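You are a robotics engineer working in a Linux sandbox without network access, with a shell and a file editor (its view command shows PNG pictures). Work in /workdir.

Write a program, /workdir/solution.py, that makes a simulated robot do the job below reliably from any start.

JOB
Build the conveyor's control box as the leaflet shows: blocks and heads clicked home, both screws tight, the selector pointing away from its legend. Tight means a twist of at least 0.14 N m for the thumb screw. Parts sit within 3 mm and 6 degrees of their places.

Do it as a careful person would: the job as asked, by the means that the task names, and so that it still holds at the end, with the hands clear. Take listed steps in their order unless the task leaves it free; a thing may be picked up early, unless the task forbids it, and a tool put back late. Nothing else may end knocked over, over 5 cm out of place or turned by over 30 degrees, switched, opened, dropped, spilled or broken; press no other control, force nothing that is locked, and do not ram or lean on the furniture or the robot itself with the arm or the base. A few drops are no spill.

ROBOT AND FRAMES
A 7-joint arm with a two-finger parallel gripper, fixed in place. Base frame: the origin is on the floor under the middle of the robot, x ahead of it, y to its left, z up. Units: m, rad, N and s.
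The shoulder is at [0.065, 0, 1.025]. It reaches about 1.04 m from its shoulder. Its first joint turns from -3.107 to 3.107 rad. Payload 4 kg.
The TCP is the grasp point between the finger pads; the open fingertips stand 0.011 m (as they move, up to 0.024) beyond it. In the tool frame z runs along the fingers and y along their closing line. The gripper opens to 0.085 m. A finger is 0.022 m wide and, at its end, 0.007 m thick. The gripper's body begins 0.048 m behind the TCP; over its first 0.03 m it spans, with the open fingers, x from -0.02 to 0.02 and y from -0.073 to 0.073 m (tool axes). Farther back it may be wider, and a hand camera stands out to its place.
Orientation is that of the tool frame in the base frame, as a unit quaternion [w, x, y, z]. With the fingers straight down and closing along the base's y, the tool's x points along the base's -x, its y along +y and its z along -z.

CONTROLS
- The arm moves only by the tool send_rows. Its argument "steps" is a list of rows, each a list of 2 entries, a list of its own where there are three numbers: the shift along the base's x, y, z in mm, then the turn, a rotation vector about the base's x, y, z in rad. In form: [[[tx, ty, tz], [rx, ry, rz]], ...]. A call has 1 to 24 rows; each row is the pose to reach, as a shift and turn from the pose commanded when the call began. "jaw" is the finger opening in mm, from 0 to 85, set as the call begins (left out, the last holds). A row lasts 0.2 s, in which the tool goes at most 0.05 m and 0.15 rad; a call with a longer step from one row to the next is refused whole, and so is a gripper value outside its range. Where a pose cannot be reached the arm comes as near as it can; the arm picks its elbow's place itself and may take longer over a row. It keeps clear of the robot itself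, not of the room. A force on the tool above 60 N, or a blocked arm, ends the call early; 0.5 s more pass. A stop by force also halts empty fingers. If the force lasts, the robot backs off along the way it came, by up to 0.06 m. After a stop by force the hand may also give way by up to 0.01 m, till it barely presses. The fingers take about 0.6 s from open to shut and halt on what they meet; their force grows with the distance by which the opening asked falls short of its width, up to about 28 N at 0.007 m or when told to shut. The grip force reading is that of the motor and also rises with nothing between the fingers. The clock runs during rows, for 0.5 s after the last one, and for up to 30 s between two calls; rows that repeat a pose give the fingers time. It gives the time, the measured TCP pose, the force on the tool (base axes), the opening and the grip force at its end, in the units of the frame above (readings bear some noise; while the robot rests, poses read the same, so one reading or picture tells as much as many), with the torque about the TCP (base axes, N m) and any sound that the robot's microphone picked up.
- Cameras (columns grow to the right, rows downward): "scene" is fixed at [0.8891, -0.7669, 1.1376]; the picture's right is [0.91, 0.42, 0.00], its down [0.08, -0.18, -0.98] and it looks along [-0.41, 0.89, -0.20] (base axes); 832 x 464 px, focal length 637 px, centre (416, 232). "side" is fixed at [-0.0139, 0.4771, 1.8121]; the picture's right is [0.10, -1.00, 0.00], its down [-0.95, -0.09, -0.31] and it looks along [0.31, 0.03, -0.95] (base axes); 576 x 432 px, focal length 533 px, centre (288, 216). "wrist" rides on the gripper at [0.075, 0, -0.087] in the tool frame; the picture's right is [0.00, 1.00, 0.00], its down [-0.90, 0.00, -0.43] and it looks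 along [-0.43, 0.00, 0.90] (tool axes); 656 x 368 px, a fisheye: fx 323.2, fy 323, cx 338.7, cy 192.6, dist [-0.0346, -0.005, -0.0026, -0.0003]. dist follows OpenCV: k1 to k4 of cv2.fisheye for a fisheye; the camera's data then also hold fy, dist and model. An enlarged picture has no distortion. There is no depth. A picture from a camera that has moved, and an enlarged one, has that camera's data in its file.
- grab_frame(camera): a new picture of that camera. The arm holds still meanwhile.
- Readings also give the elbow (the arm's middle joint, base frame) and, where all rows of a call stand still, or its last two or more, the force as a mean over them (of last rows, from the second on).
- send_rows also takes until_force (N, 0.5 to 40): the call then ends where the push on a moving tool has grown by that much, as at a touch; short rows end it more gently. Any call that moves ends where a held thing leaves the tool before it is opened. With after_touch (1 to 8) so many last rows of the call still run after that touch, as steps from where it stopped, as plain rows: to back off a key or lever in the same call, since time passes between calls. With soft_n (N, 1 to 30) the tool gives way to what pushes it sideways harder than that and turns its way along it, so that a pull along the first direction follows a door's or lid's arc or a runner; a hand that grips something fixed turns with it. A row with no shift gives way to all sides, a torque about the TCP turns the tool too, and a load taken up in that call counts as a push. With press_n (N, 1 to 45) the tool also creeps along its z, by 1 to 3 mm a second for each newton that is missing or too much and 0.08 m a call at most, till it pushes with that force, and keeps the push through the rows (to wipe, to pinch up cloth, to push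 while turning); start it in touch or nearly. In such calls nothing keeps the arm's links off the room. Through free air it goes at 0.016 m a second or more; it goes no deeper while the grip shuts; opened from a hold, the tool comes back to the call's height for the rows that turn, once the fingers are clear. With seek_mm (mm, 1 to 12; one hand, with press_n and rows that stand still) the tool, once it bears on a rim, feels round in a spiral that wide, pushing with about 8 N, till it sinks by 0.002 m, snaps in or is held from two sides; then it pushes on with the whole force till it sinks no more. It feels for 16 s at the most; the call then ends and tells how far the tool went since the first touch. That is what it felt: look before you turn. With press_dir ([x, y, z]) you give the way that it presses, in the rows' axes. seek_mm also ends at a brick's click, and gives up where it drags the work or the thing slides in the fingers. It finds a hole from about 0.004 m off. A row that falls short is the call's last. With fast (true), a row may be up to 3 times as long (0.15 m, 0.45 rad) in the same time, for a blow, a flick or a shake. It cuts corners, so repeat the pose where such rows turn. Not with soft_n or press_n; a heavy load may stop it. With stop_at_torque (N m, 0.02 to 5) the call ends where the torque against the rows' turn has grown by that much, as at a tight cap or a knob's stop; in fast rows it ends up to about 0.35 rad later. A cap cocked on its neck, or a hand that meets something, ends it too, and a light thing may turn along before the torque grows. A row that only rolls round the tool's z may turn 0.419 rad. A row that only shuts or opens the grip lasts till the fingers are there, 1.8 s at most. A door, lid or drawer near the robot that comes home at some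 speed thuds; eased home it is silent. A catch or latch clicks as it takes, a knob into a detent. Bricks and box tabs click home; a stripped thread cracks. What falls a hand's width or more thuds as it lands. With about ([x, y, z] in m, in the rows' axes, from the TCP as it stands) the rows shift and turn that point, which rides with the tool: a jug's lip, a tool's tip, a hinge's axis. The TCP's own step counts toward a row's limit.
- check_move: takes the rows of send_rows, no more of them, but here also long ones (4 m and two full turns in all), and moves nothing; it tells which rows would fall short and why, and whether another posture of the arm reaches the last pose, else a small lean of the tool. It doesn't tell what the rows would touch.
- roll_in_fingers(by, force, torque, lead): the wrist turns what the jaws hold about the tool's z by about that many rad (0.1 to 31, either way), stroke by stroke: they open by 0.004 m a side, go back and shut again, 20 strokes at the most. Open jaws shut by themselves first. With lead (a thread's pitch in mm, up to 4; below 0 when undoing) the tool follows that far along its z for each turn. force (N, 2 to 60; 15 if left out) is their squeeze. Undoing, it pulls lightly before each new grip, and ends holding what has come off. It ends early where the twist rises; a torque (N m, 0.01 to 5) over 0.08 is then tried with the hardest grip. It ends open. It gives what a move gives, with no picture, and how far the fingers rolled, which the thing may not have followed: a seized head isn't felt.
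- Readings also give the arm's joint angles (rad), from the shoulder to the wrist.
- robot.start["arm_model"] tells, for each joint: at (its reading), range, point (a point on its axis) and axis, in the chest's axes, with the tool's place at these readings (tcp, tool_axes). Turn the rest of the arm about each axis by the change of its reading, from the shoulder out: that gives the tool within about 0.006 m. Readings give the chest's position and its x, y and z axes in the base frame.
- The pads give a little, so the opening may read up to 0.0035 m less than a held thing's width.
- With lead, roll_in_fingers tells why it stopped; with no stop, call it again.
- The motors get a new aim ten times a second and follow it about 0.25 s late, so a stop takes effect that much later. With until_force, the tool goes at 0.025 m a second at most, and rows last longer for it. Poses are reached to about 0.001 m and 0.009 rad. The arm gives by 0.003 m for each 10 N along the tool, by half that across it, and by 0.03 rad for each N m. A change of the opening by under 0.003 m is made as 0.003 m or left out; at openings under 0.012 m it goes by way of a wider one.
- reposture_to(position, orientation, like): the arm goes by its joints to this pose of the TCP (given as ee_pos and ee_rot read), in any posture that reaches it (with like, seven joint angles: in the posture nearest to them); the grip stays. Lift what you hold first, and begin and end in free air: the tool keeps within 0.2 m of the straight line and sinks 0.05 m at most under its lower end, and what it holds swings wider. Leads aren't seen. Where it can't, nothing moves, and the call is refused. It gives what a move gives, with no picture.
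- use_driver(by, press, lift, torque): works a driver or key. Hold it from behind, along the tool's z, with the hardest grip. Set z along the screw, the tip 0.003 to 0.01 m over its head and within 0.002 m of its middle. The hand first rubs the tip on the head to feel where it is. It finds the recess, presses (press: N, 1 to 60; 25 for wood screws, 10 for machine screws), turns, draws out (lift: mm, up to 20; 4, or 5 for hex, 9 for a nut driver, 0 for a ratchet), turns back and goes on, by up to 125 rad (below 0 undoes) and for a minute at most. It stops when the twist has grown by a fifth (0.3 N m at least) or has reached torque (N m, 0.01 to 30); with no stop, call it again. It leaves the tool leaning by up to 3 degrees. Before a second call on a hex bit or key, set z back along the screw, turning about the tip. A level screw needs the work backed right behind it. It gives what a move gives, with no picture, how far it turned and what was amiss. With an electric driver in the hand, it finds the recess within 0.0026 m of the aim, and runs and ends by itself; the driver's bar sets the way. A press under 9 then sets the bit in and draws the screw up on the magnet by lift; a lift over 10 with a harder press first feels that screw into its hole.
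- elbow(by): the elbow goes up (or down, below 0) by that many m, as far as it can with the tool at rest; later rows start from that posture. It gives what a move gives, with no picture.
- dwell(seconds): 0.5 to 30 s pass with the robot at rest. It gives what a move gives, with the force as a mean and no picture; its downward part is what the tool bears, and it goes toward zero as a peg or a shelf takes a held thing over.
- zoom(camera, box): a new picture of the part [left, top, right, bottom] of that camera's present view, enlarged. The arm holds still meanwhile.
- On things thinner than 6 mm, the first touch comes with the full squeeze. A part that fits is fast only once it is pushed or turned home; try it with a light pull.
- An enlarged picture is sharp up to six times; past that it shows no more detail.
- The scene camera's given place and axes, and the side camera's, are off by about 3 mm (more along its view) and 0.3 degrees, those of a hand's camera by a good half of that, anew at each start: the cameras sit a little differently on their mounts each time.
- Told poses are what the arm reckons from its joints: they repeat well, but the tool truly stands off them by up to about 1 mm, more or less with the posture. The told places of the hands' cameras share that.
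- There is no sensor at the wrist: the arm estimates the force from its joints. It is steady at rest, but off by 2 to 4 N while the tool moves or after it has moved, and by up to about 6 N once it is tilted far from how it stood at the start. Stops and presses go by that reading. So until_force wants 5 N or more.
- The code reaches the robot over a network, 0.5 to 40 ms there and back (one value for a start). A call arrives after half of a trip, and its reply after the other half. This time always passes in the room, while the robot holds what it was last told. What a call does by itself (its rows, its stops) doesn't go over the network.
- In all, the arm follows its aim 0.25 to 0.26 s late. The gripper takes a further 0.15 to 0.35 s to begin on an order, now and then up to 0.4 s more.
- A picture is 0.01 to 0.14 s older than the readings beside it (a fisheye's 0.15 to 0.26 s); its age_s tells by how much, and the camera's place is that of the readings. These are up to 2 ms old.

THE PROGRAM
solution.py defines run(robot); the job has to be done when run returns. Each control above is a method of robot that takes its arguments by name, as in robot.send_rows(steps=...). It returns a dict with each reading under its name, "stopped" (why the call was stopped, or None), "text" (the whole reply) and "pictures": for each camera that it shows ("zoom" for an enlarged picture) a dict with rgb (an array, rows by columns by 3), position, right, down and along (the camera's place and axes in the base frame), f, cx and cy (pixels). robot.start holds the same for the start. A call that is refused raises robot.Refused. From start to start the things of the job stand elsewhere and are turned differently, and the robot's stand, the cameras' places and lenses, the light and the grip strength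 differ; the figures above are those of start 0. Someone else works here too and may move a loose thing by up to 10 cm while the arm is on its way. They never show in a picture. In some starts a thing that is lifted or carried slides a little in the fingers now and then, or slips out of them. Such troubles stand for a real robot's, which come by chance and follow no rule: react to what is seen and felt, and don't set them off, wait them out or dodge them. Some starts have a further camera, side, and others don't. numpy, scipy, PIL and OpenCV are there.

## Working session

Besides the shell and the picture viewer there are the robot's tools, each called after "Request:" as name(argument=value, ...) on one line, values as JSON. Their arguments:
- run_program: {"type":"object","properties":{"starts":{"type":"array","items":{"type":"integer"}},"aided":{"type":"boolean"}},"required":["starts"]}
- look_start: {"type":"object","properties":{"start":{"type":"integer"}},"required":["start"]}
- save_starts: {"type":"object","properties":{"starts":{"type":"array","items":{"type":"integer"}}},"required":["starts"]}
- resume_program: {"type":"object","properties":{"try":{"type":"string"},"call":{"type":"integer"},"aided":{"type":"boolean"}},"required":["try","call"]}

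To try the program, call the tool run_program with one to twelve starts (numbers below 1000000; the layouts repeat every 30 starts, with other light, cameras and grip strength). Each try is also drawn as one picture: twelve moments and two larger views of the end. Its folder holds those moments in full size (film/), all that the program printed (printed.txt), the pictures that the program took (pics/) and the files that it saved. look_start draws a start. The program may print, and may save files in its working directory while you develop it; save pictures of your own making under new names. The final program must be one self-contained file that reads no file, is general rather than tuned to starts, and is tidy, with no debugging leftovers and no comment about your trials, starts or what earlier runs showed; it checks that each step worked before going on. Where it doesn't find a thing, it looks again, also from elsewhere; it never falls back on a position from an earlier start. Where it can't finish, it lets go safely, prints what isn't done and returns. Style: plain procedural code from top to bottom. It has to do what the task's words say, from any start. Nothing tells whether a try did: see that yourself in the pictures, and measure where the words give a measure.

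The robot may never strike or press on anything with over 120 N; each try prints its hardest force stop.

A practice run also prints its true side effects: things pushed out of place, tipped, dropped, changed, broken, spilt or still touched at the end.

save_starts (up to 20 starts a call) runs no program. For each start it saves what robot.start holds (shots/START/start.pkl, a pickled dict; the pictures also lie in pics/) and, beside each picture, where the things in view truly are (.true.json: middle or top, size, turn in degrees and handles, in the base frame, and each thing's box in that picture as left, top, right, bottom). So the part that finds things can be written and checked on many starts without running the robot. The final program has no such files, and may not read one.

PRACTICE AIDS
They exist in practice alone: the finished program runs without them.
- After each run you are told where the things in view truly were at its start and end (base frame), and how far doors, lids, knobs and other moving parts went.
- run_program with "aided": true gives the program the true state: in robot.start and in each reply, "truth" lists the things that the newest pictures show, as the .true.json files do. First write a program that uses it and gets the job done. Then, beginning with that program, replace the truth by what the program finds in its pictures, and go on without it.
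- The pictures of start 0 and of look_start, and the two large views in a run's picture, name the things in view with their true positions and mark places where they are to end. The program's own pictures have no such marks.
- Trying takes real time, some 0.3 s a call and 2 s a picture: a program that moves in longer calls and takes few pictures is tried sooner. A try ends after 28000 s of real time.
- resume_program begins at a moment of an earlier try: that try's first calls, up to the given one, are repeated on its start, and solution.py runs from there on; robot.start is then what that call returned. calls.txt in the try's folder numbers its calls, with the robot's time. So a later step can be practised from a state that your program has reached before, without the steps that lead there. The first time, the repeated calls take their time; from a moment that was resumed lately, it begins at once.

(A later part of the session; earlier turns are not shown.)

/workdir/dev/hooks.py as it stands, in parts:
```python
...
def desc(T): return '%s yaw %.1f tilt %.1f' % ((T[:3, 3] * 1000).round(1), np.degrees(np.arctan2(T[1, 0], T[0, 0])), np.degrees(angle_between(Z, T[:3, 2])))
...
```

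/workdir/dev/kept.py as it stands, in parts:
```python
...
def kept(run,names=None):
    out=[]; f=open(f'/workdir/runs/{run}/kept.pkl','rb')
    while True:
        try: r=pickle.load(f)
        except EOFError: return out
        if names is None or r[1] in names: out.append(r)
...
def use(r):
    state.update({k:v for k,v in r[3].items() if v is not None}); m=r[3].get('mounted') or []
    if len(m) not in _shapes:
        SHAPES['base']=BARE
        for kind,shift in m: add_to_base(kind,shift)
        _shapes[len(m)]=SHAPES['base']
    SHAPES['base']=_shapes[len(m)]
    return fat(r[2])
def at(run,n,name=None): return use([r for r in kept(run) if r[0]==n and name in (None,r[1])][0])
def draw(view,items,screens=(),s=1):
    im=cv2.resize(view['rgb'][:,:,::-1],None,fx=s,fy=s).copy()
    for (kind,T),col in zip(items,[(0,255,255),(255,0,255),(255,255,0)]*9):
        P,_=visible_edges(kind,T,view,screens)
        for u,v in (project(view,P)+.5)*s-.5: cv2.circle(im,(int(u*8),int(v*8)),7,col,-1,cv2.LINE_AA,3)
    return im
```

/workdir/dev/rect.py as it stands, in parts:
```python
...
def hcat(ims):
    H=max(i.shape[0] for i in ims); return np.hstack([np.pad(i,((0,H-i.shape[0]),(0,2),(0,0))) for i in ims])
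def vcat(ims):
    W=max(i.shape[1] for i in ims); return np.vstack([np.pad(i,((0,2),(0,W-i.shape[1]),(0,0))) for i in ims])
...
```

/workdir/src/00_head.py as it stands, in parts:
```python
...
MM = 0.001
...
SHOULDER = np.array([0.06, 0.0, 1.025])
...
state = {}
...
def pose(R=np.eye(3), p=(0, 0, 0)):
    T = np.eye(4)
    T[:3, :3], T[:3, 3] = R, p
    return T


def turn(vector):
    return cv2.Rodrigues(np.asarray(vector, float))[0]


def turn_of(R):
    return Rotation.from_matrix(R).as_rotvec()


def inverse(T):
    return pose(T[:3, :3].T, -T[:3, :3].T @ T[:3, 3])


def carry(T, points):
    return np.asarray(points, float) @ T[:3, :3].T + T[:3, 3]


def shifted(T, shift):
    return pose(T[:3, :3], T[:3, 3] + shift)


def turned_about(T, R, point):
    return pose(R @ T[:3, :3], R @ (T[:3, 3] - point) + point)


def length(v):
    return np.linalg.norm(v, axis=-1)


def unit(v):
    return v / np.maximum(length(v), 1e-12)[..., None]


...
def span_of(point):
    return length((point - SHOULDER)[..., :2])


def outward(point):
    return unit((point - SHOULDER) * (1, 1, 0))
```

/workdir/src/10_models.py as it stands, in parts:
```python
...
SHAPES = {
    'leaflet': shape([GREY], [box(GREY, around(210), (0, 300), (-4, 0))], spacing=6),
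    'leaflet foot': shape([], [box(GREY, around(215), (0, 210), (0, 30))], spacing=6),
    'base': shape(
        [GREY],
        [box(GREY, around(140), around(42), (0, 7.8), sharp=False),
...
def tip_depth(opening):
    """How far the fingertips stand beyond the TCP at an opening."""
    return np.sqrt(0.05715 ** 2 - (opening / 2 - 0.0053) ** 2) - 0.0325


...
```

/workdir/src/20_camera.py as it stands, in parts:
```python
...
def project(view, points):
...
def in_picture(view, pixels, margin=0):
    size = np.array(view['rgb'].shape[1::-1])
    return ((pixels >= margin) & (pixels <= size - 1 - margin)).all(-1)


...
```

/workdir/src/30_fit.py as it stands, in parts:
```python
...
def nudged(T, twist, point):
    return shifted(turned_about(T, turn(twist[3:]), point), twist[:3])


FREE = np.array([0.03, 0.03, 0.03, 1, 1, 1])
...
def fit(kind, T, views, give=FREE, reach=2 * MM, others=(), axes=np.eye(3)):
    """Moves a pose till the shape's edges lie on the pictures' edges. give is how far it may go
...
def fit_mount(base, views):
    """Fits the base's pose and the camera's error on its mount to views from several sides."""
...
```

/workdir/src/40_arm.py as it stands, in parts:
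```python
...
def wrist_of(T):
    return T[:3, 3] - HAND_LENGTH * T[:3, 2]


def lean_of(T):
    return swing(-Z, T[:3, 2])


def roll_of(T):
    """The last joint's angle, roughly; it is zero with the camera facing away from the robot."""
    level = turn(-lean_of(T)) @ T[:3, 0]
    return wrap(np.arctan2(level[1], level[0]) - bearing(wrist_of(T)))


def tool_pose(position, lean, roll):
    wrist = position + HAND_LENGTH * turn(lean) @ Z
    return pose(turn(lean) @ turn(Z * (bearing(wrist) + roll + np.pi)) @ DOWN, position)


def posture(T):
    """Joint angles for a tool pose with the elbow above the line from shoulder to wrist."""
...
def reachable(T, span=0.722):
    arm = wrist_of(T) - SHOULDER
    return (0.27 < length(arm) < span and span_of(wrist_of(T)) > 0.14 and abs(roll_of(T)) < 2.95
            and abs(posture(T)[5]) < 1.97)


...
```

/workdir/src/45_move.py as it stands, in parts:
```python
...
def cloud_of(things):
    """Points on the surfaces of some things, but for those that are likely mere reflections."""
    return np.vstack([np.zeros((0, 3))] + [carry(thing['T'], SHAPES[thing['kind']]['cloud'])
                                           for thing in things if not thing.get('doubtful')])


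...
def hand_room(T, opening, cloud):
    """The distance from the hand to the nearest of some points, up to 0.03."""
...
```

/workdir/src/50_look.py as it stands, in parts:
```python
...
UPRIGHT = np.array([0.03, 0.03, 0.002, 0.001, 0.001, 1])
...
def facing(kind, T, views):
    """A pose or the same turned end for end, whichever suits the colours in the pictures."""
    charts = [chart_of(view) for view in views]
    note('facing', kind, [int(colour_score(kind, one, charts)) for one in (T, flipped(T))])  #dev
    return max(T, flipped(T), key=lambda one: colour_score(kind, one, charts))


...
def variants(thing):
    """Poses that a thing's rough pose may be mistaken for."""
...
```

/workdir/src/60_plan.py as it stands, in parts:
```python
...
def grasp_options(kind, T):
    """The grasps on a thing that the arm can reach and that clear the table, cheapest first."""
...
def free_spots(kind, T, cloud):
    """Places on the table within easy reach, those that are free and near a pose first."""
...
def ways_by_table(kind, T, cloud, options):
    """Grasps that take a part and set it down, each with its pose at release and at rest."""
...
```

View /workdir/pics/a.png

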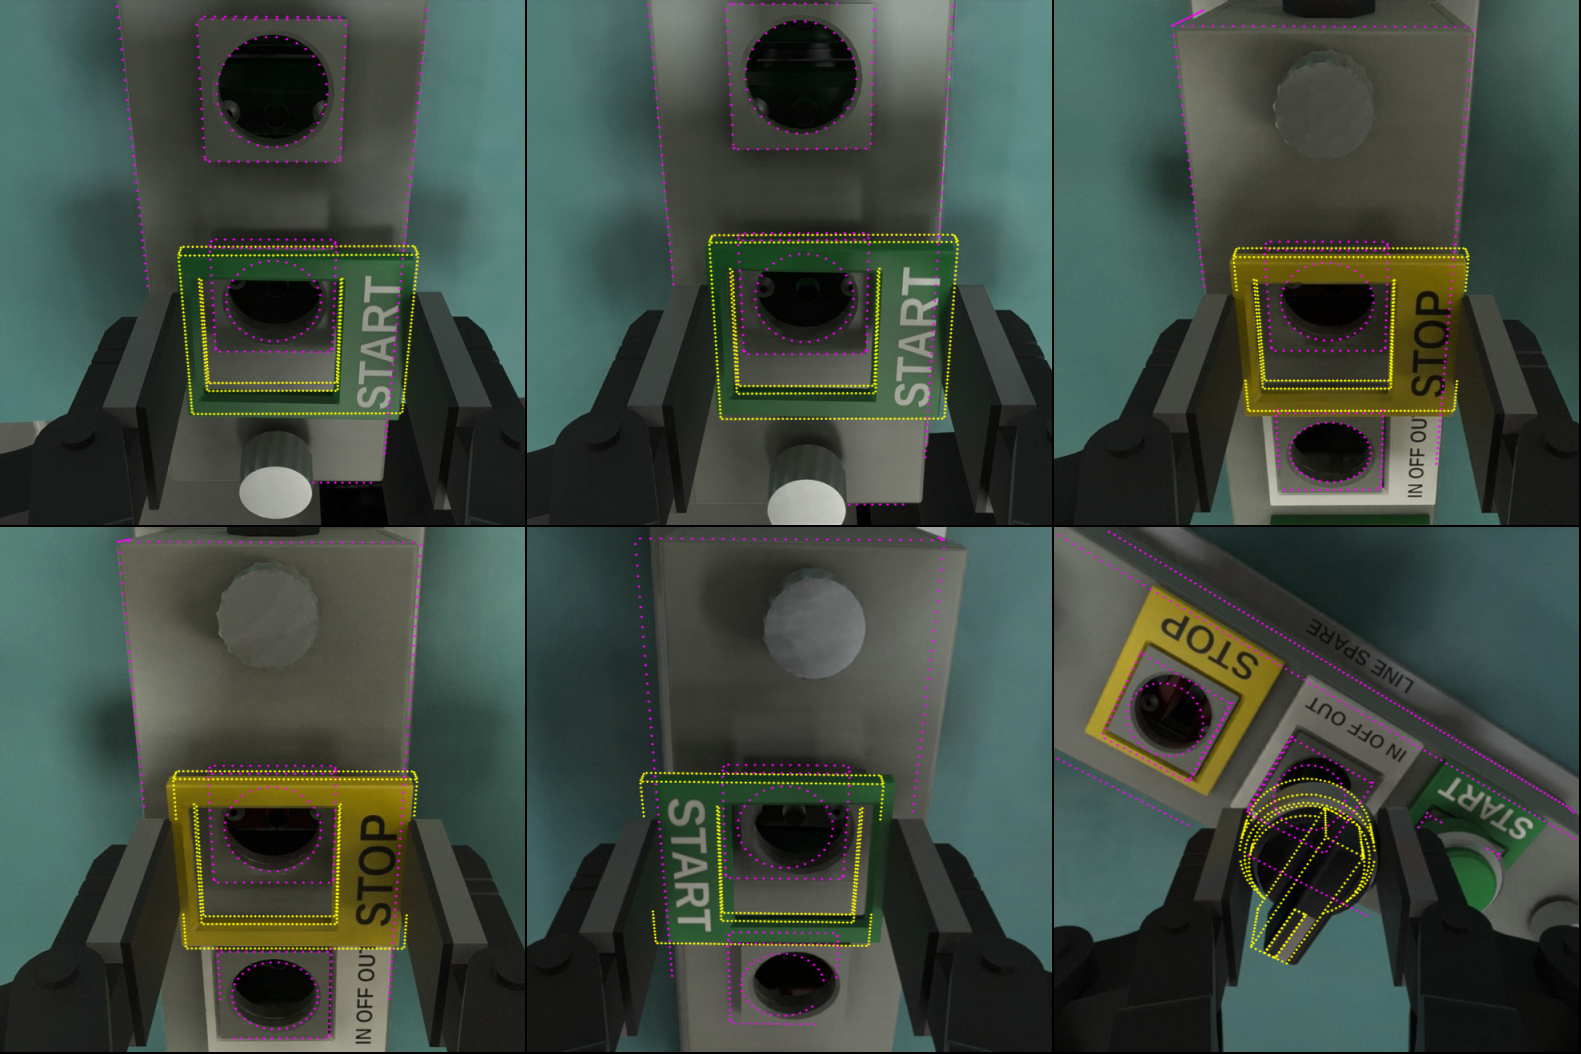

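```bash
cd /workdir; grep -H "calibrated" runs/01[78]*/log.txt | cut -c1-150; for s in 0 3 4 9 23; do echo $s; grep "before grip" runs/018_start$s/log.txt | awk '{$1=$2=$3="";printf "%s;",$0}' | sed 's/-\?0\. *\]/]/g; s/  */ /g' | cut -c1-560; echo; done
cat > /tmp/a.py <<'E'
exec(open('dev/kept.py').read())
r=kept('018_start4',['calibrate'])[0]; views,base=use(r)
fits = [fit('base', T, views, UPRIGHT * (1, 1, 5, 1, 1, 1), 5 * MM) for T in variants(base)[:3]]
print([(desc(T),s) for T,s in fits])
T, error = fit_mount(facing('base', max(fits, key=lambda result: result[1])[0], views), views)
print(desc(T),error[:3,3]*1000,turn_of(error[:3,:3])*1000)
ims=[cv2.resize(draw(v,[('base',T)]),None,fx=0.6,fy=0.6,interpolation=cv2.INTER_AREA) for v in views]
print([round(fit('base',T,[v],FREE*1e-4,0.4*MM)[1],2) for v in views])
cv2.imwrite('pics/a.png',vcat([hcat(ims[:4]),hcat(ims[4:])]))
E
python3 /tmp/a.py
```

```text
runs/017_start1/log.txt:41 calibrated [526.7 122.9 740.1] yaw -85.0 tilt 0.0 0.79 [-0.96 -0.27 -2.63] [ 2.95 -1.24  5.76]
runs/018_start0/log.txt:41 calibrated [238.5 456.7 740.3] yaw 41.1 tilt 0.0 0.79 [-1.56  0.25 -0.8 ] [-0.98  1.21  2.63]
runs/018_start18/log.txt:41 calibrated [329.9 423.  740.1] yaw -47.6 tilt 0.0 0.77 [0.74 0.96 2.22] [ 0.21  5.76 -5.65]
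runs/018_start23/log.txt:41 calibrated [530.2  43.3 740.1] yaw -83.3 tilt 0.1 0.73 [ 1.45 -2.48  0.14] [-1.66  1.05 -2.53]
runs/018_start25/log.txt:41 calibrated [505.6 568.2 739.6] yaw -53.8 tilt 0.1 0.71 [1.26 0.11 1.59] [-2.11  1.73 -7.16]
runs/018_start26/log.txt:41 calibrated [420.6 531.2 739.9] yaw 141.8 tilt 0.1 0.74 [ 0.58 -1.12 -1.69] [-3.24 -6.24  4.57]
runs/018_start3/log.txt:41 calibrated [320.2 472.  740.4] yaw -125.6 tilt 0.0 0.75 [-0.18  0.48 -0.95] [ 2.73 -0.96  3.27]
runs/018_start4/log.txt:41 calibrated [553.7 135.9 739.6] yaw 179.0 tilt 0.0 0.47 [2.62 2.32 0.67] [  1.94  -8.92 -10.37]
runs/018_start9/log.txt:41 calibrated [286.7 495.1 740.9] yaw -131.6 tilt 0.1 0.72 [-0.58 -0.35 -0.85] [-2.95  2.71 -4.78]
0
 [-0.23 0.13 ] 0.82; [ 0.11 -0.18 ] 0.83; [-0.12 -0. ] 0.83; [ 0.22 0.16 ] 0.79; [-0.24 -0.2 ] 0.86; [-0.26 -0. ] 0.88; [-0.53 -0.49 ] 0.9; [ 0.27 -0.55 ] 0.62; [-0.13 -0.17 ] 0.93; [-0.09 -0.39 ] 0.91; [ 0.03 -0.03 ] 0.83; [ 0.46 -0.04 ] 0.69; [-0.33 -0.23 ] 0.84; [0.12 0.03 ] 0.83; [0.16 0.25 ] 0.86; [0.63 0.15 ] 0.93; [0.28 0.09 ] 0.91; [-0.27 0.17 ] 0.93; [ 0.79 -0.38 ] 0.42; [-0.34 0.04 ] 0.9; [-0.18 0.44 ] 0.76; [-0.36 -0.43 ] 0.87; [0.3 0.08 ] 0.79; [ 0.04 -0.44 ] 0.02; [-0.32 -0.63 ] 0.79; [0.18 0.08 ] 0.78; [-0.09 -0.04 ] 0.89; [-0.37 -0.07 ] 0.

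3
 [-0.62 0.28 ] 0.87; [ 0.11 -0.18 ] 0.85; [-0.15 0.06 ] 0.86; [-0.07 -0.35 ] 0.85; [-0.33 -0.38 ] 0.9; [-0.23 0.06 ] 0.9; [-0.34 -0.22 ] 0.9; [ 0.39 0.08 ] 0.69; [ 0.32 -0.03 ] 0.9; [ 1.56 0.66 ] 0.89; [ 0.06 0.03 ] 0.86; [0. 0.05 ] 0.72; [-0.01 0.11 ] 0.77; [-0.22 -0.18 ] 0.77; [0.4 0.41 ] 0.81; [-0.08 -0.23 ] 0.92; [-0.23 -0.04 ] 0.92; [-0.31 -0.45 ] 0.95; [ 0.19 -0.02 ] 0.9; [ 0.02 0.47 ] 0.74; [0.01 0.08 ] 0.74; [-0.11 -0.09 ] 0.87;

4
 [ 0.63 -2.67 ] 0.79; [-0.14 -1.03 ] 0.83; [ 0.93 0.43 ] 0.81; [ 0.61 0.71 ] 0.75; [-1.95 -1.44 ] 0.81; [-2.31 -1.16 ] 0.88; [-1.77 -1.21 ] 0.83; [ 0.12 1.08 ] 0.87; [-1.44 -1.9 ] 0.81; [ 1.5 0.99 ] 0.61; [-0.58 -0.57 ] 0.7; [-0.28 -0.91 ] 0.81; [ 0.78 -0.48 ] 0.78; [ 0.16 -1.09 ] 0.76; [-0.09 -0.73 ] 0.74; [ 0.6 0.44 ] 0.88; [ 0.38 1.79 ] 0.89; [ 0.28 -0.64 ] 0.9; [-1.7 0.16 ] 0.61; [-1.11 -0.38 ] 0.77; [-0.11 -0.47 ] 0.32; [-0.89 0.34 ] 0.66; [-0.02 -0.66 ] 0.81;

9
 [ 0.72 0.45 ] 0.8; [-0.26 0.09 ] 0.81; [ 0.06 0.22 ] 0.79; [ 0.04 0.34 ] 0.82; [-0.13 -0.42 ] 0.87; [ 0.57 -0.66 ] 0.85; [0.11 0.09 ] 0.9; [ 0.52 -0.95 ] 0.82; [ 0.48 0.07 ] 0.77; [ 0.62 -0.39 ] 0.78; [ 0.7 -0.52 ] 0.81; [-0.56 0.72 ] 0.85; [-0.92 -0.54 ] 0.16; [-0.95 -0.49 ] 0.92; [ 1.05 0.08 ] 0.82; [ 0.47 -0.46 ] 0.76; [0.92 0.14 ] 0.73; [ 0.24 -0.63 ] 0.84; [ 0.5 -0.29 ] 0.77;

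23
 [ 0.11 -0.21 ] 0.81; [ 0.64 -0.12 ] 0.79; [ 0.21 0.48 ] 0.81; [ 0.23 0.13 ] 0.78; [-0.58 -0.21 ] 0.89; [ 0.08 0.15 ] 0.89; [ 0.37 0.16 ] 0.85; [-1.26 0.47 ] 0.06; [ 0.38 -0.01 ] 0.73; [ 0.39 0.01 ] 0.81; [-0.21 0.31 ] 0.76; [ 0.39 0.01 ] 0.84; [ 0.14 -0.06 ] 0.88; [ 0.49 -0.19 ] 0.88; [0.12 0.13 ] 0.91; [-0.04 -0.07 ] 0.84; [-0.08 0.04 ] 0.82; [-0.07 -0.24 ] 0.71; [0.18 1.09 ] 0.89;

[('[553.72 136.89 739.66] yaw 178.57 tilt 0.0', 0.36400803941073656), ('[555.99 136.83 739.75] yaw 178.56 tilt 0.1', 0.40909873143354747), ('[551.74 136.95 739.77] yaw 178.56 tilt 0.0', 0.4231152440975941)]
facing base [26380, 23526]
[553.   136.08 739.4 ] yaw 179.19 tilt 0.0 [1.381 1.868 0.539] [  2.024  -3.48  -12.163]
[0.33, 0.3, 0.14, 0.14, 0.58, 0.52, 0.67, 0.72]
```

View /workdir/pics/a.png

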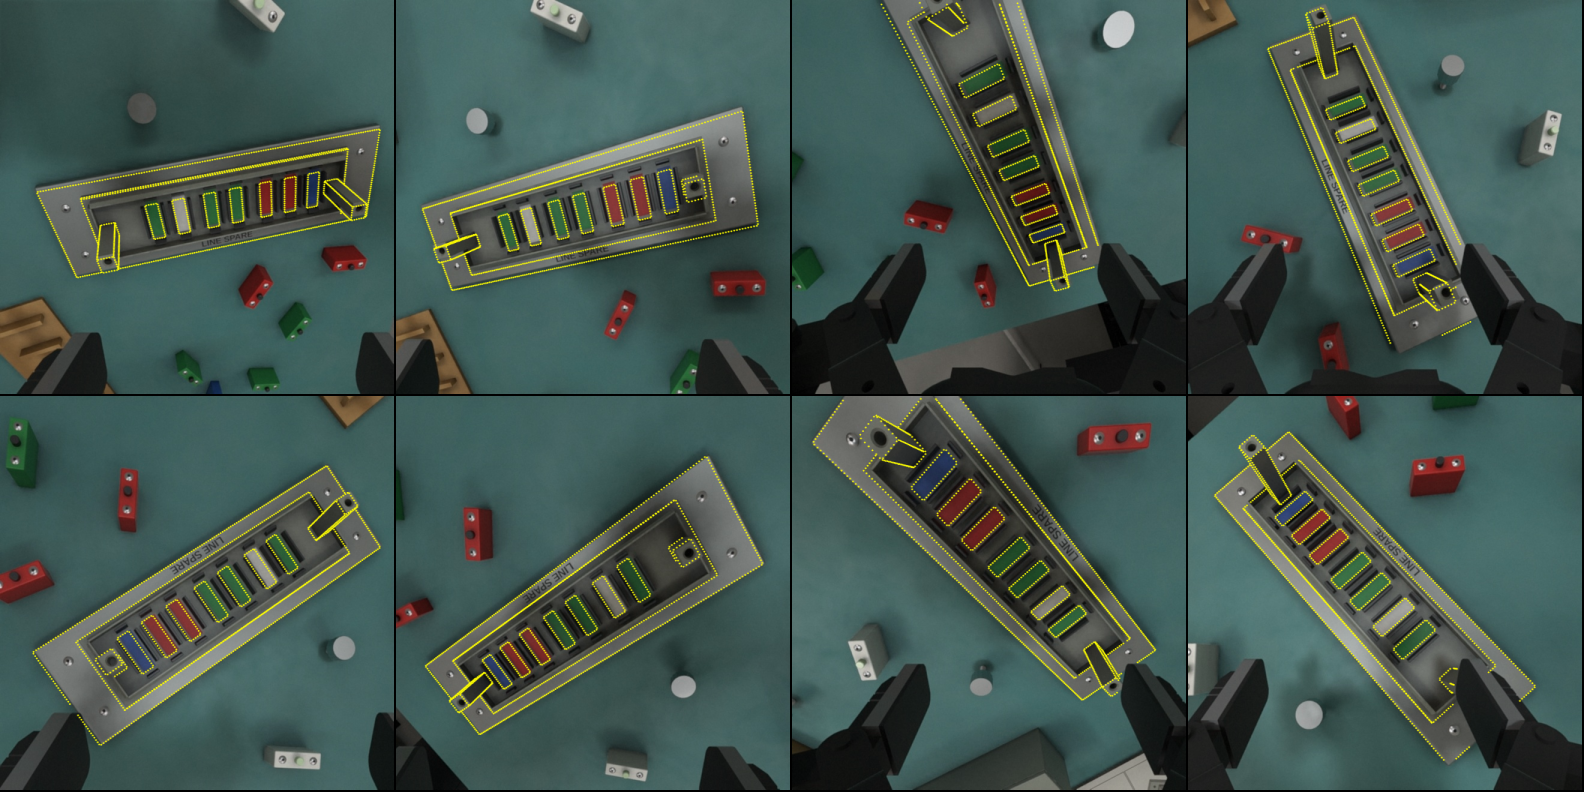

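```bash
cd /workdir; cat > /tmp/a.py <<'E'
exec(open('dev/kept.py').read())
from scipy.optimize import least_squares
def fit_mount2(base, views):
    marks = SHAPES['base']['points'][::25]
    error=np.eye(4)
    for shifts, reach in ((product((-4, 0, 4), (-4, 0, 4)), 3 * MM), ([(0, 0)], MM)):
        guesses = [base @ pose(p=(x * MM, y * MM, 0)) for x, y in shifts]
        sights = []; shares=[]
        for view in views:
            T, share = max((fit('base', guess, [view], FREE * (1, 1, 0.1, 0.01, 0.01, 1), reach) for guess in guesses), key=lambda r: r[1])
            shares.append(round(share,2))
            points = carry(T, marks)
            sights.append((carry(inverse(view['camera']), points), in_picture(view, project(view, points))))
        def unpack(x):
            return nudged(base, np.r_[x[:3], 0, 0, x[3]], base[:3, 3]), pose(turn(x[7:]), x[4:7])
        def misses(x):
            T, error = unpack(x)
            return np.concatenate([np.cross(unit(seen), carry(inverse(view['told'] @ error) @ T, marks))[shown].ravel() for view, (seen, shown) in zip(views, sights)]+[x[4:7]*0.1,x[7:]*0.03]) / MM
        r=least_squares(misses, np.zeros(10), loss='soft_l1', f_scale=0.5, x_scale=MM)
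        base, error = unpack(r.x)
        for view in views: view['camera'] = view['told'] @ error
        print('  ',desc(base),error[:3,3]*1000,turn_of(error[:3,:3])*1000,shares,'rms %.2f'%r.fun.std())
    return base, error
for run in ['017_start1']+['018_start%d'%s for s in (4,0,3,9,18,23,25,26)]:
    r=kept(run,['calibrate'])[0]; views,base=use(r); print(run); t=time.time()
    T=base['T']
    T,error=fit_mount2(T,views)
    print('  ',[round(fit('base',T,[v],FREE*1e-4,0.4*MM)[1],2) for v in views],'%.1f s'%(time.time()-t))
E
python3 /tmp/a.py
```

```text
017_start1
   [526.73 122.84 740.06] yaw -85.00 tilt 0.0 [-1.016 -0.306 -2.656] [ 2.807 -1.121  6.324] [0.77, 0.85, 0.75, 0.8, 0.79, 0.8, 0.74, 0.81] rms 0.09
   [526.73 122.84 740.04] yaw -84.99 tilt 0.0 [-0.996 -0.306 -2.657] [ 2.804 -1.145  6.071] [0.77, 0.85, 0.76, 0.8, 0.79, 0.8, 0.75, 0.81] rms 0.09
   [0.73, 0.82, 0.7, 0.79, 0.75, 0.79, 0.72, 0.8] 16.2 s
018_start4
   [553.35 134.72 739.95] yaw 178.66 tilt 0.0 [-0.564  2.249  0.207] [-2.182 -0.258 -1.9  ] [0.58, 0.81, 0.69, 0.76, 0.83, 0.78, 0.72, 0.77] rms 0.12
   [553.37 134.7  739.81] yaw 178.80 tilt 0.0 [-0.625  2.227  0.351] [-2.234  0.549 -4.713] [0.58, 0.8, 0.69, 0.76, 0.83, 0.78, 0.72, 0.76] rms 0.11
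   [0.54, 0.8, 0.69, 0.71, 0.72, 0.74, 0.68, 0.72] 14.8 s
018_start0
   [238.51 456.63 740.07] yaw 41.09 tilt 0.0 [-1.535  0.193 -0.666] [-1.19   1.014  2.999] [0.66, 0.85, 0.82, 0.8, 0.87, 0.8, 0.74, 0.79] rms 0.09
   [238.51 456.63 740.07] yaw 41.08 tilt 0.0 [-1.536  0.202 -0.671] [-1.171  0.984  3.184] [0.66, 0.85, 0.82, 0.8, 0.87, 0.8, 0.74, 0.79] rms 0.09
   [0.62, 0.83, 0.8, 0.79, 0.86, 0.78, 0.73, 0.77] 14.3 s
018_start3
   [320.26 472.   739.96] yaw -125.47 tilt 0.0 [-0.233  0.35  -0.587] [ 2.391 -0.282  1.276] [0.64, 0.83, 0.67, 0.8, 0.85, 0.83, 0.76, 0.79] rms 0.11
   [320.26 472.   739.95] yaw -125.47 tilt 0.0 [-0.226  0.359 -0.588] [ 2.416 -0.322  1.359] [0.64, 0.83, 0.67, 0.8, 0.85, 0.83, 0.76, 0.78] rms 0.12
   [0.58, 0.82, 0.56, 0.74, 0.81, 0.8, 0.76, 0.75] 15.2 s
018_start9
   [286.72 495.06 740.66] yaw -131.79 tilt 0.0 [-0.69  -0.518 -0.899] [-3.539  2.421 -1.544] [0.69, 0.82, 0.74, 0.8, 0.79, 0.8, 0.69, 0.77] rms 0.14
   [286.72 495.06 740.66] yaw -131.79 tilt 0.0 [-0.699 -0.535 -0.909] [-3.603  2.444 -1.496] [0.69, 0.82, 0.74, 0.8, 0.79, 0.8, 0.69, 0.77] rms 0.14
   [0.64, 0.76, 0.68, 0.73, 0.7, 0.7, 0.66, 0.74] 17.7 s
018_start18
   [329.85 423.01 739.88] yaw -47.53 tilt 0.0 [0.912 0.811 2.318] [-0.2    5.392 -6.973] [0.75, 0.79, 0.78, 0.8, 0.81, 0.82, 0.78, 0.83] rms 0.13
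   [329.85 423.01 739.89] yaw -47.52 tilt 0.0 [0.898 0.811 2.328] [-0.187  5.48  -7.169] [0.75, 0.79, 0.78, 0.8, 0.81, 0.81, 0.78, 0.84] rms 0.12
   [0.71, 0.78, 0.75, 0.73, 0.79, 0.78, 0.65, 0.75] 14.3 s
018_start23
   [530.22  43.3  739.95] yaw -83.34 tilt 0.0 [ 1.388 -2.539  0.137] [-1.84   1.214 -1.735] [0.76, 0.84, 0.75, 0.77, 0.78, 0.72, 0.68, 0.79] rms 0.13
   [530.22  43.3  739.94] yaw -83.33 tilt 0.0 [ 1.39  -2.555  0.147] [-1.886  1.237 -1.896] [0.76, 0.84, 0.75, 0.77, 0.78, 0.72, 0.68, 0.79] rms 0.13
   [0.72, 0.79, 0.73, 0.72, 0.66, 0.67, 0.6, 0.78] 16.2 s
018_start25
   [505.62 568.16 739.57] yaw -53.86 tilt 0.0 [ 1.269 -0.14   1.494] [-3.131  1.203 -5.65 ] [0.61, 0.75, 0.76, 0.79, 0.83, 0.83, 0.78, 0.68] rms 0.19
   [505.61 568.15 739.52] yaw -53.95 tilt 0.0 [ 1.318 -0.086  1.607] [-2.894  0.853 -4.425] [0.61, 0.75, 0.76, 0.78, 0.83, 0.83, 0.78, 0.63] rms 0.17
   [0.53, 0.66, 0.72, 0.7, 0.81, 0.73, 0.73, 0.56] 15.0 s
018_start26
   [420.58 531.19 739.77] yaw 141.78 tilt 0.0 [ 0.664 -0.898 -1.594] [-2.472 -6.56   4.794] [0.73, 0.83, 0.75, 0.82, 0.76, 0.81, 0.75, 0.73] rms 0.16
   [420.58 531.19 739.77] yaw 141.78 tilt 0.0 [ 0.694 -0.908 -1.608] [-2.517 -6.65   4.708] [0.73, 0.83, 0.75, 0.82, 0.76, 0.81, 0.74, 0.73] rms 0.15
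   [0.69, 0.75, 0.72, 0.79, 0.69, 0.75, 0.56, 0.7] 14.2 s
```

```bash
cd /workdir; for s in 017_start1 018_start0 018_start3 018_start9 018_start23; do echo $s; awk '/==== step 10/{f=1} /==== step 13/{f=0} f' runs/$s/log.txt | grep -E "step|gripped|in hand|touch|pressed|seen at|MISHAP" | cut -c1-90 | sed 's/  */ /g; s/real.*//' | tr '\n' ';' | sed 's/;\([0-9]* ====\)/\n\1/g'; echo; done | cut -c1-900
```

```text
017_start1
539 ==== step 10 green plate ;555 gripped 0.0 28.8 [4.4, 0.3, 6.1] [1.2 1.3 3.4];555 MISHAP the green plate is not in the fingers;602 gripped 0.0 31.3 [0.7, -0.4, -1.0] [0.8 0. 2.7];602 MISHAP the green plate is not in the fingers;644 gripped 39.9 38.8 [3.8, 1.1, 0.2] [0. 0.1 0.1];647 in hand [ 0.02 -0. -0.67] [-0. 0.54 -0. ] 0.57 0.57;652 touch [ 0.97 -0.24 3.48] [2.2, 2.9, -1.4];653 pressed {} [ 0.77 -0.14 3.28] [0.7, 0.5, 9.4] None 0;654 pressed {'seek_mm': 2} [-0.23 -0.44 0.18] [1.6, 0.1, -0.3] stopped in row 8: it sank 
658 ==== step 11 white plate ;674 gripped 46.8 39.4 [2.2, 1.4, 0.6] [0. 0. 0.];678 in hand [-0. 0. 0.47] [-0. 0.01 0. ] 0.77 0.77;683 touch [-0.07 0.23 -0.16] [1.5, 0.3, 0.3]
687 ==== step 12 yellow plate ;704 gripped 46.8 38.8 [1.0, 0.7, 1.0] [0. 0.2 0.3];707 in hand [ 0.06 -0. -0.6 ] [-0. 1.62 0. ] 0.58 0.58;712 touch [-0.31 0.11 2.06] [-0.5, 0.5, 1.7];713 pressed {} [-0.31 0.01 1.86] [-2.8, 0.6, 7.8] None 0;714 pressed {'seek_mm': 2} [-0.71 0.01 1.96] [0.8, 1.0, 0.2] stopped in row 8: it sank a;717 in hand [ 0.01 -0. 0.07] [-0. 0.25 0. ] 0.64 0.64;722 touch [0.6 0.37 5.4 ] [0.2, 1.5, 1.4];723 pressed {} [0.4 0.27 5.1 ] [-2.1, 1.4, 9.2] None 0;724 MISHAP the yellow plate is not in the fingers;772 gripped 46.8 38.7 [1.9, 2.2, -0.3] [0. 0.1 0.2];775 in hand [ 0.05 0. -0.53] [-0. 1.4 0. ] 0.72 0.72;780 touch [-0.07 0.59 1.64] [-0.6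, 1.1, 0.8];
018_start0
468 ==== step 10 green plate ;479 gripped 47.3 27.4 [0.7, 0.8, 2.2] [ 0.22 0.17 -0.66];482 in hand [-0.18 -0. -0.35] -5.3 0.36 0.36 moved 2.2;484 in hand [ 1.38 0. -2.83] 6.9 0.55 0.35 moved 5.4;484 MISHAP there is no place for the green plate
498 ==== step 11 white plate ;514 gripped 46.7 27.9 [2.2, 0.7, 3.1] [ 0.17 -0.36 -0.9 ];517 in hand [ 1.11 -0. 0.36] 0.2 0.83 0.5 moved 1.2;520 touch [-0.08 -0. 0.03] [1.6, 0.3, 0.0];536 table touch [-0.67 -0.38] [1.8, -0.6, 0.7];537 gripped 46.7 27.5 [1.2, 0.4, 2.2] [-0.12 0.9 -0.92];540 in hand [-0.02 -0. 0.45] -0.5 0.52 0.52 moved 0.6;545 touch [0.3 0.68 3.83] [0.8, 0.7, -0.1];546 pressed {} [0.3 0.68 3.73] [-0.1, -2.0, 9.4] 0;547 pressed {'seek_mm': 2} [-0.1 -0.22 -0.27] [1.8, -2.6, 6.0] 0;552 seen at [ 0. 0. -0.3] yaw -0.4 tilt 0.2 0.82
552 ==== step 12 yellow plate ;567 gripped 46.7 27.3 [1.5, -0.2, 0.1] [ 0.16 0.5 -0.72];570 in hand [ 1.61 -0. -2.07] 4.2 0.6 0.46 moved 3.9;572 in hand [-0. -0. 0.26] -0.2 0.62 0.62 moved 0.3;577 touch [-2.06 3.2 8.02] [-0.7, 4.8, 7.7];577 MISHAP the yellow plate is not in the fingers;634 gripped 46.7 28.1 [3.2, 0.8, -1.1] [ 0.3 -0.09 -0.6 ];638 in hand [ 5.68 0. -3.81] 3.3 0.32 0.21 moved 7.9;643 touch [ 0.48 1. -0.08] [1.4, 0.1, 1.4];656 table touch [-1.1 -0.62] [2.1, 0.6, 1.8];657 gripped 46.7 27.9 [2.2, 0.5, 3.1] [-0.02 0.14 -1.21];660 in hand [-0. -0. -0.77] -0.0 0.54 0.54 moved 0.8;662 touch [-0.1 -0.02 2.95] [3.1, -0.5, 1.3];663 pressed {} [ 0.1 0.18 -0.15] [2.4, -1.7, 7.1] 0;668 seen at [-0. 0. -0.] yaw -0.0 tilt 0.2 0.87;
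018_start3
449 ==== step 10 green plate ;467 gripped 46.8 30.1 [-0.6, 0.2, -1.6] [ 0.1 -0.01 -0.71];471 in hand [ 0.87 -0. 0.28] 0.1 0.65 0.55 moved 0.9;473 touch [-0.78 -0.94 2.9 ] [0.8, -0.7, 0.1];474 pressed {} [-0.68 -0.44 -0.4 ] [-2.4, -5.5, 8.1] 0;479 seen at [ 0. -0. 0.] yaw -0.4 tilt 0.2 0.87
479 ==== step 11 white plate ;495 gripped 0.0 22.9 [-0.4, -0.7, 4.5] [0.33 0.59 1.02];495 MISHAP the white plate is not in the fingers;526 gripped 46.8 29.5 [0.8, -0.4, 2.5] [-0.34 -0.09 -0.7 ];530 in hand [ 0.25 -0. 1.09] -0.8 0.67 0.67 moved 1.4;532 touch [-0.5 -0.6 2.9] [-0.5, 1.0, -0.4];533 pressed {} [-0.6 -0.7 0.7] [-2.1, -1.8, 6.7] 0;538 seen at [0. 0. 0.1] yaw -0.1 tilt 0.3 0.86
538 ==== step 12 yellow plate ;558 gripped 40.0 29.9 [0.2, -0.7, -0.5] [ 0. 0.41 -0.89];561 in hand [-0.77 0. 1.21] -3.7 0.7 0.7 moved 2.6;566 touch [-0.26 0.21 1.03] [1.3, -0.3, 1.8];579 table touch [-0.67 -0.46] [-0.8, -0.3, 0.2];580 gripped 46.8 29.5 [-0.6, -0.1, 0.9] [-0.02 0.66 -0.99];584 in hand [-0.04 0. 0.61] -1.2 0.75 0.75 moved 1.0;586 touch [-0.37 -0.43 2.93] [-0.9, -0.9, -0.9];587 pressed {} [-0.07 -0.63 -0.07] [-2.9, -3.2, 7.9] 0;592 seen at [ 0. 0. -0.2] yaw -0.2 tilt 0.5 0.91;
018_start9
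417 ==== step 10 green plate ;428 table touch [-0.94 -0.54] [1.9, -1.3, 0.7];429 gripped 46.7 41.6 [2.4, -1.4, 2.2] [ 0.31 0.28 -1.34];433 in hand [-0.14 0. -0.82] -4.3 0.51 0.51 moved 2.3;435 in hand [ 0.02 0. -0.06] 0.3 0.51 0.51 moved 0.2;440 touch [0.43 0.37 1.62] [0.5, -1.2, 1.9];444 seen at [-0. 0. 0.6] yaw 0.3 tilt 0.3 0.81
444 ==== step 11 white plate ;451 MISHAP the white plate has been moved;476 gripped 46.7 41.8 [0.5, -0.6, 0.8] [ 0.36 -0.31 -0.65];480 in hand [-0.08 0. -0.68] 0.8 0.58 0.58 moved 1.0;482 touch [0.4 0.39 0.78] [1.4, -0.3, 0.5];486 seen at [-0. 0. 0.9] yaw 0.2 tilt 0.4 0.78
486 ==== step 12 yellow plate ;498 table touch [-2.28 -0.85] [1.0, -2.0, 2.3];499 gripped 47.2 41.2 [0.7, -1.2, 4.7] [ 0.43 0.16 -2.37];503 in hand [-0.05 0. 0.12] -1.5 0.64 0.64 moved 0.7;505 touch [ 0.75 0.13 -0.64] [1.6, 0.5, 0.2];509 seen at [-0. 0. -0.6] yaw 0.4 tilt 0.7 0.89;
018_start23
449 ==== step 10 green plate ;459 table touch [-0.53 -0.41] [0.2, 0.6, 2.0];460 gripped 46.9 30.8 [0.9, 2.4, 3.0] [-0.09 0.15 -0.69];463 in hand [-0.14 0. -0.41] -4.3 0.52 0.52 moved 1.9;465 in hand [-0.04 0. -0.34] -2.0 0.61 0.61 moved 1.0;467 touch [-0.06 0.44 0.97] [-0.3, 1.0, 1.8];471 seen at [-0. 0.1 0.6] yaw 0.2 tilt 0.4 0.81
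471 ==== step 11 white plate ;481 table touch [-0.53 -0.46] [0.4, 0.5, 2.2];482 gripped 47.2 30.5 [-0.2, -0.4, 3.8] [-0.3 0.04 -0.64];484 MISHAP stopped in row 12: the held thing left the tool; the commanded pose is now the ;507 table touch [-0.99 -0.37] [-0.4, 0.1, 1.2];508 gripped 47.2 30.4 [-0.5, -0.5, 2.3] [ 0.26 0.41 -1.2 ];511 in hand [-0.04 0. 0.11] -1.1 0.52 0.52 moved 0.5;513 touch [ 0.17 -0.2 2.62] [0.7, 0.4, 1.1];514 pressed {} [-0.03 -0.2 2.62] [-1.4, -0.1, 8.5] 0;515 pressed {'seek_mm': 2} [-0.93 -1.6 -0.58] [0.9, 1.3, 7.1] 0;520 seen at [-0. -0.1 0.8] yaw 0.2 tilt 0.3 0.77
520 ==== step 12 yellow plate ;535 gripped 39.9 30.5 [-2.0, 1.1, -1.9] [ 0.04 -0.09 -0.82];538 in hand [-0.48 0. 5.34] 6.3 0.57 0.26 moved 8.5;543 touch [-0.32 0.54 -3.19] [-0.1, 0.4, 3.2];556 table touch [-0.14 -0.34] [1.1, 0.1, 0.4];557 gripped 46.9 31.1 [1.2, -0.5, 2.3] [ 0.08 -0.24 -0.17];560 in hand [-0.14 -0. -0.34] -4.3 0.45 0.45 moved 1.8;562 in hand [ 1.7 -0. -3.08] 7.4 0.65 0.42 moved 5.9;562 MISHAP there is no place for the yellow plate;
```

```bash
cd /workdir; cat > /tmp/a.py <<'E'
exec(open('dev/kept.py').read())
np.set_printoptions(precision=1)
for s in map(int,sys.argv[1:]):
    run='018_start%d'%s; last=None; out=[]
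    for r in kept(run,['held']):
        view,held,base=use(r); kind=held['kind']; hand=view['tool']; T=hand@held['H']
        if last and r[0]-last<=3: last=r[0]; continue
        last=r[0]
        give = np.array([0.8 * MM, 0.02 * MM, 0.01, 0.0005, 0.3, 0.0005]); axes=hand[:3,:3]
        s0=fit(kind,T,[view],give*1e-4,0.5*MM,axes=axes)[1]
        pivot = carry(hand, Z * (tip_depth(held['width']) - 0.006))
        res=[]
        for dx,dz,tip in product((-4,0,4),(-4,0,4,8),(0,-1,1)):
            g=shifted(turned_about(T, turn(hand[:3, 1] * tip * 0.003 / SHAPES[kind]['radius']), pivot),axes@(dx*MM,0,dz*MM))
            res.append(fit(kind,g,[view],give*(5,1,1,1,1,1),1.5*MM,axes=axes))
        S,sh=max(res,key=lambda r:r[1]); H=inverse(hand)@S
        d=(carry(inverse(hand)@S@inverse(T),pivot)-carry(inverse(hand),pivot))*1000
        out.append('%d %s %.2f>%.2f x%.1f z%.1f a%.0f'%(r[0],kind[0]+kind.split()[-1][:2],s0,sh,d[0],d[2],np.degrees(turn_of(H[:3, :3] @ held['H'][:3, :3].T))[1]))
    print(s,' | '.join(out),flush=True)
E
(python3 /tmp/a.py 0 9 > /tmp/o1 &  python3 /tmp/a.py 23 3 26 > /tmp/o2; wait); cat /tmp/o1 /tmp/o2
```

```text
0 54 gbl 0.45>0.64 x-4.3 z5.0 a2 | 76 lbl 0.33>0.57 x-2.0 z1.9 a1 | 102 gbl 0.50>0.66 x-2.6 z4.1 a2 | 128 gbl 0.48>0.65 x-3.2 z4.5 a3 | 155 rbl 0.47>0.67 x-4.2 z5.0 a2 | 176 rbl 0.51>0.68 x-3.6 z4.3 a2 | 197 tbl 0.43>0.82 x-3.3 z2.9 a3 | 222 tbl 0.23>0.37 x0.0 z0.1 a6 | 242 tbl 0.30>0.62 x0.8 z-4.3 a3 | 266 tbl 0.46>0.79 x-0.5 z1.8 a-1 | 283 tbl 0.37>0.57 x-3.3 z4.9 a3 | 306 cco 0.34>0.43 x0.7 z0.0 a0 | 332 ssc 0.38>0.63 x-0.4 z1.8 a-0 | 405 ssc 0.76>0.82 x0.2 z0.1 a0 | 482 gpl 0.27>0.54 x0.9 z-3.5 a1 | 517 wpl 0.45>0.83 x1.2 z0.4 a-1 | 540 wpl 0.39>0.70 x2.7 z-4.1 a3 | 570 ypl 0.41>0.72 x1.7 z-3.7 a-1 | 638 ypl 0.16>0.63 x3.2 z10.5 a6 |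 660 ypl 0.32>0.66 x2.1 z-5.2 a-2 | 731 bhe 0.44>0.61 x-1.3 z4.9 a-1 | 752 bhe 0.57>0.67 x-0.3 z1.0 a-1 | 840 she 0.60>0.71 x0.8 z-0.2 a1 | 891 mhe 0.61>0.64 x-0.1 z-0.1 a0
9 53 gbl 0.47>0.61 x-4.2 z5.7 a2 | 77 lbl 0.35>0.65 x-1.4 z0.7 a0 | 96 gbl 0.50>0.63 x-4.5 z5.8 a3 | 147 gbl 0.52>0.66 x1.0 z-1.6 a-2 | 171 rbl 0.45>0.70 x1.6 z-1.3 a-2 | 190 rbl 0.47>0.70 x1.5 z-2.7 a-2 | 213 tbl 0.60>0.81 x-0.0 z-0.7 a1 | 231 tbl 0.49>0.61 x2.1 z-1.4 a9 | 253 cco 0.28>0.50 x1.8 z-0.4 a0 | 283 ssc 0.43>0.66 x3.1 z-3.9 a-0 | 355 ssc 0.37>0.66 x1.9 z-1.7 a1 | 433 gpl 0.34>0.58 x-0.1 z-2.3 a1 | 480 wpl 0.32>0.59 x-0.1 z-0.9 a1 | 503 ypl 0.59>0.67 x0.6 z-0.6 a-1 | 526 bhe 0.54>0.69 x-0.1 z1.1 a-2 | 551 she 0.45>0.68 x1.6 z-0.8 a0 | 576 mhe 0.46>0.59 x-2.1 z3.4 a8 | 596 mhe 0.62>0.78 x-0.4 z1.1 a0
23 53 gbl 0.50>0.62 x-3.2 z4.9 a2 | 80 lbl 0.27>0.69 x-3.3 z2.3 a1 | 100 gbl 0.47>0.64 x-4.9 z6.1 a3 | 124 gbl 0.44>0.62 x-5.6 z6.9 a3 | 147 rbl 0.47>0.64 x-4.2 z6.1 a3 | 197 rbl 0.47>0.66 x1.2 z-2.5 a-1 | 220 tbl 0.40>0.58 x0.6 z-2.0 a-2 | 291 cco 0.23>0.41 x0.8 z-1.5 a1 | 321 ssc 0.71>0.78 x-1.0 z1.1 a-0 | 396 ssc 0.53>0.70 x0.1 z-0.9 a-1 | 463 gpl 0.32>0.65 x-2.6 z2.0 a-2 | 511 wpl 0.46>0.61 x-2.5 z4.4 a-5 | 538 ypl 0.21>0.62 x3.5 z5.5 a-9 | 560 ypl 0.27>0.68 x0.8 z-3.6 a3 | 592 bhe 0.53>0.75 x0.4 z0.3 a-0 | 611 she 0.37>0.63 x-0.8 z4.2 a-1 | 636 mhe 0.75>0.76 x-0.1 z0.1 a0
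3 57 gbl 0.57>0.66 x-2.4 z3.3 a1 | 81 lbl 0.61>0.68 x-2.1 z2.9 a1 | 101 gbl 0.56>0.70 x-2.1 z2.3 a1 | 123 gbl 0.52>0.66 x-1.2 z2.4 a1 | 143 rbl 0.59>0.72 x-3.0 z3.8 a2 | 166 rbl 0.50>0.79 x-2.0 z1.6 a0 | 214 tbl 0.56>0.89 x-2.3 z1.8 a14 | 232 tbl 0.37>0.74 x-4.2 z3.0 a-7 | 255 tbl 0.42>0.88 x0.5 z1.6 a0 | 274 tbl 0.65>0.79 x-1.2 z1.1 a0 | 296 cco 0.56>0.69 x0.5 z0.0 a0 | 325 ssc 0.76>0.77 x0.0 z0.1 a0 | 392 ssc 0.75>0.83 x-0.3 z-0.0 a-0 | 471 gpl 0.40>0.66 x1.1 z-0.0 a0 | 530 wpl 0.37>0.74 x1.5 z-0.8 a0 | 561 ypl 0.68>0.70 x-0.0 z1.1 a-3 | 584 ypl 0.62>0.80 x0.7 z-0.5 a-0 | 605 bhe 0.50>0.59 x3.1 z-3.2 a-2 | 627 she 0.71>0.72 x0.2 z-0.4 a-0 | 648 mhe 0.81>0.84 x-0.1 z-0.1 a0
26 55 gbl 0.38>0.69 x-4.4 z4.1 a2 | 81 lbl 0.55>0.73 x-1.4 z2.5 a1 | 106 gbl 0.41>0.73 x-0.7 z2.4 a1 | 128 gbl 0.57>0.69 x-2.5 z3.6 a2 | 151 rbl 0.42>0.73 x-1.4 z3.7 a2 | 173 rbl 0.59>0.72 x-3.2 z3.8 a1 | 199 tbl 0.58>0.68 x-2.6 z3.0 a1 | 225 cco 0.42>0.61 x2.3 z0.7 a0 | 253 ssc 0.48>0.56 x1.3 z-2.5 a-1 | 330 ssc 0.72>0.79 x-1.2 z1.2 a0
```

```bash
cd /workdir; cat > /tmp/a.py <<'E'
exec(open('dev/kept.py').read())
views,thing,others=at('018_start18',151,'inspect')
state.update(things=others,base=others[0],held=None)
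T=thing['T']; kind=thing['kind']; print(span_of(T[:3,3]))
o=grasp_options(kind,T); print(len(o))
for x in o[:6]: print(x['cost'],x['width'],lean_of(T@inverse(x['H'])))
print(reachable(tool_pose(T[:3,3]+Z*0.03,np.cross(outward(T[:3,3]),Z)*-0.5,0)), lean_of(tool_pose(T[:3,3]+Z*0.03,np.cross(outward(T[:3,3]),Z)*-0.5,0)))
for at_,line,width in SHAPES[kind]['grips']:
  for y in np.outer((-1, 1), T[:3, :3] @ line):
    for lean in np.radians([27,34,41,47,53]):
      for side in (-1,1):
        z=turn(y*lean*side)@-Z
        G = pose(np.stack([np.cross(y, z), y, z], 1), carry(T, at_)); G = G @ pose(p=Z * (5 * MM - tip_depth(width)))
        a=length(wrist_of(G)-SHOULDER)
        if a<0.73: print(width,round(np.degrees(lean)),a.round(3),roll_of(G).round(2),posture(G).round(2))
E
python3 /tmp/a.py
```

```text
0.8523287884305146
56
1.4274957409745428 0.011800000000000001 [ 0.465 -0.079  0.   ]
1.4808379869638477 0.011800000000000001 [ 0.465 -0.079  0.   ]
1.5889548700807306 0.011800000000000001 [ 0.465 -0.079  0.   ]
1.7566644332448393 0.011800000000000001 [ 0.465 -0.079  0.   ]
1.769938795908097 0.011800000000000001 [ 0.585 -0.1    0.   ]
1.823741593680744 0.011800000000000001 [ 0.585 -0.1    0.   ]
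False [-0.484  0.125  0.   ]
0.011800000000000001 27 0.704 -3.04 [ 1.3   1.28  0.    0.59 -0.06  0.8  -3.01]
0.011800000000000001 34 0.669 -3.04 [ 1.3   1.2   0.    0.86 -0.13  0.49 -2.94]
0.011800000000000001 41 0.638 -3.03 [ 1.29  1.16  0.    1.05 -0.33  0.23 -2.74]
0.011800000000000001 47 0.614 -3.03 [ 1.29  1.15  0.    1.18  1.55 -0.08  1.67]
0.011800000000000001 53 0.595 -3.02 [ 1.28  1.16  0.    1.27  0.43 -0.23  2.79]
0.011800000000000001 27 0.704 0.1 [ 1.3   1.28  0.    0.59 -0.06  0.8   0.13]
0.011800000000000001 34 0.669 0.11 [ 1.3   1.2   0.    0.86 -0.13  0.49  0.2 ]
0.011800000000000001 41 0.638 0.11 [ 1.29  1.16  0.    1.05 -0.33  0.23  0.4 ]
0.011800000000000001 47 0.614 0.12 [ 1.29  1.15  0.    1.18  1.55 -0.08 -1.47]
0.011800000000000001 53 0.595 0.12 [ 1.28  1.16  0.    1.27  0.43 -0.23 -0.35]
```

```bash
cd /workdir; cat > /tmp/a.py <<'E'
exec(open('dev/kept.py').read())
views,thing,others=at('018_start18',151,'inspect')
state.update(things=others,base=others[0],held=None)
T=thing['T']; kind=thing['kind']
o=grasp_options(kind,T)
for x in o[:2]+o[4:5]:
    G=T@inverse(x['H'])
    print([(t['kind'],round(1000*hand_room(G,x['opening'],cloud_of([t])),1)) for t in others+[thing] if hand_room(G,x['opening'],cloud_of([t]))<0.02])
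print([(t['kind'],desc(t['T'])) for t in others if t['kind']=='leaflet'])
cloud=cloud_of(others)
print(free_spots(kind,T,cloud))
print(len(list(islice(ways_by_table(kind,T,cloud,o),5))))
r=kept('018_start18',['survey'])[0]; views=use(r)
v=min(views,key=lambda v:length(v['camera'][:2,3]-T[:2,3]))
v2=dict(v); im=draw(v,[(t['kind'],t['T']) for t in others+[thing] if t['kind']!='base'],s=1.5)
cv2.imwrite('pics/a.png',im)
E
python3 /tmp/a.py
```

```text
[('leaflet', np.float64(-9.2)), ('red block', np.float64(7.1))]
[('leaflet', np.float64(-9.0)), ('red block', np.float64(7.1))]
[('leaflet', np.float64(-12.0)), ('red block', np.float64(7.1))]
[('leaflet', '[455.05 597.82 742.07] yaw -36.39 tilt 60.0')]
[[ 0.086  0.606  0.74 ]
 [ 0.115  0.521  0.74 ]
 [ 0.115  0.578  0.74 ]
 [-0.027  0.608  0.74 ]
 [-0.055  0.58   0.74 ]
 [ 0.143  0.549  0.74 ]
 [ 0.03   0.607  0.74 ]
 [ 0.057  0.635  0.74 ]
 [ 0.541  0.318  0.74 ]
 [ 0.173  0.408  0.74 ]]
0
```

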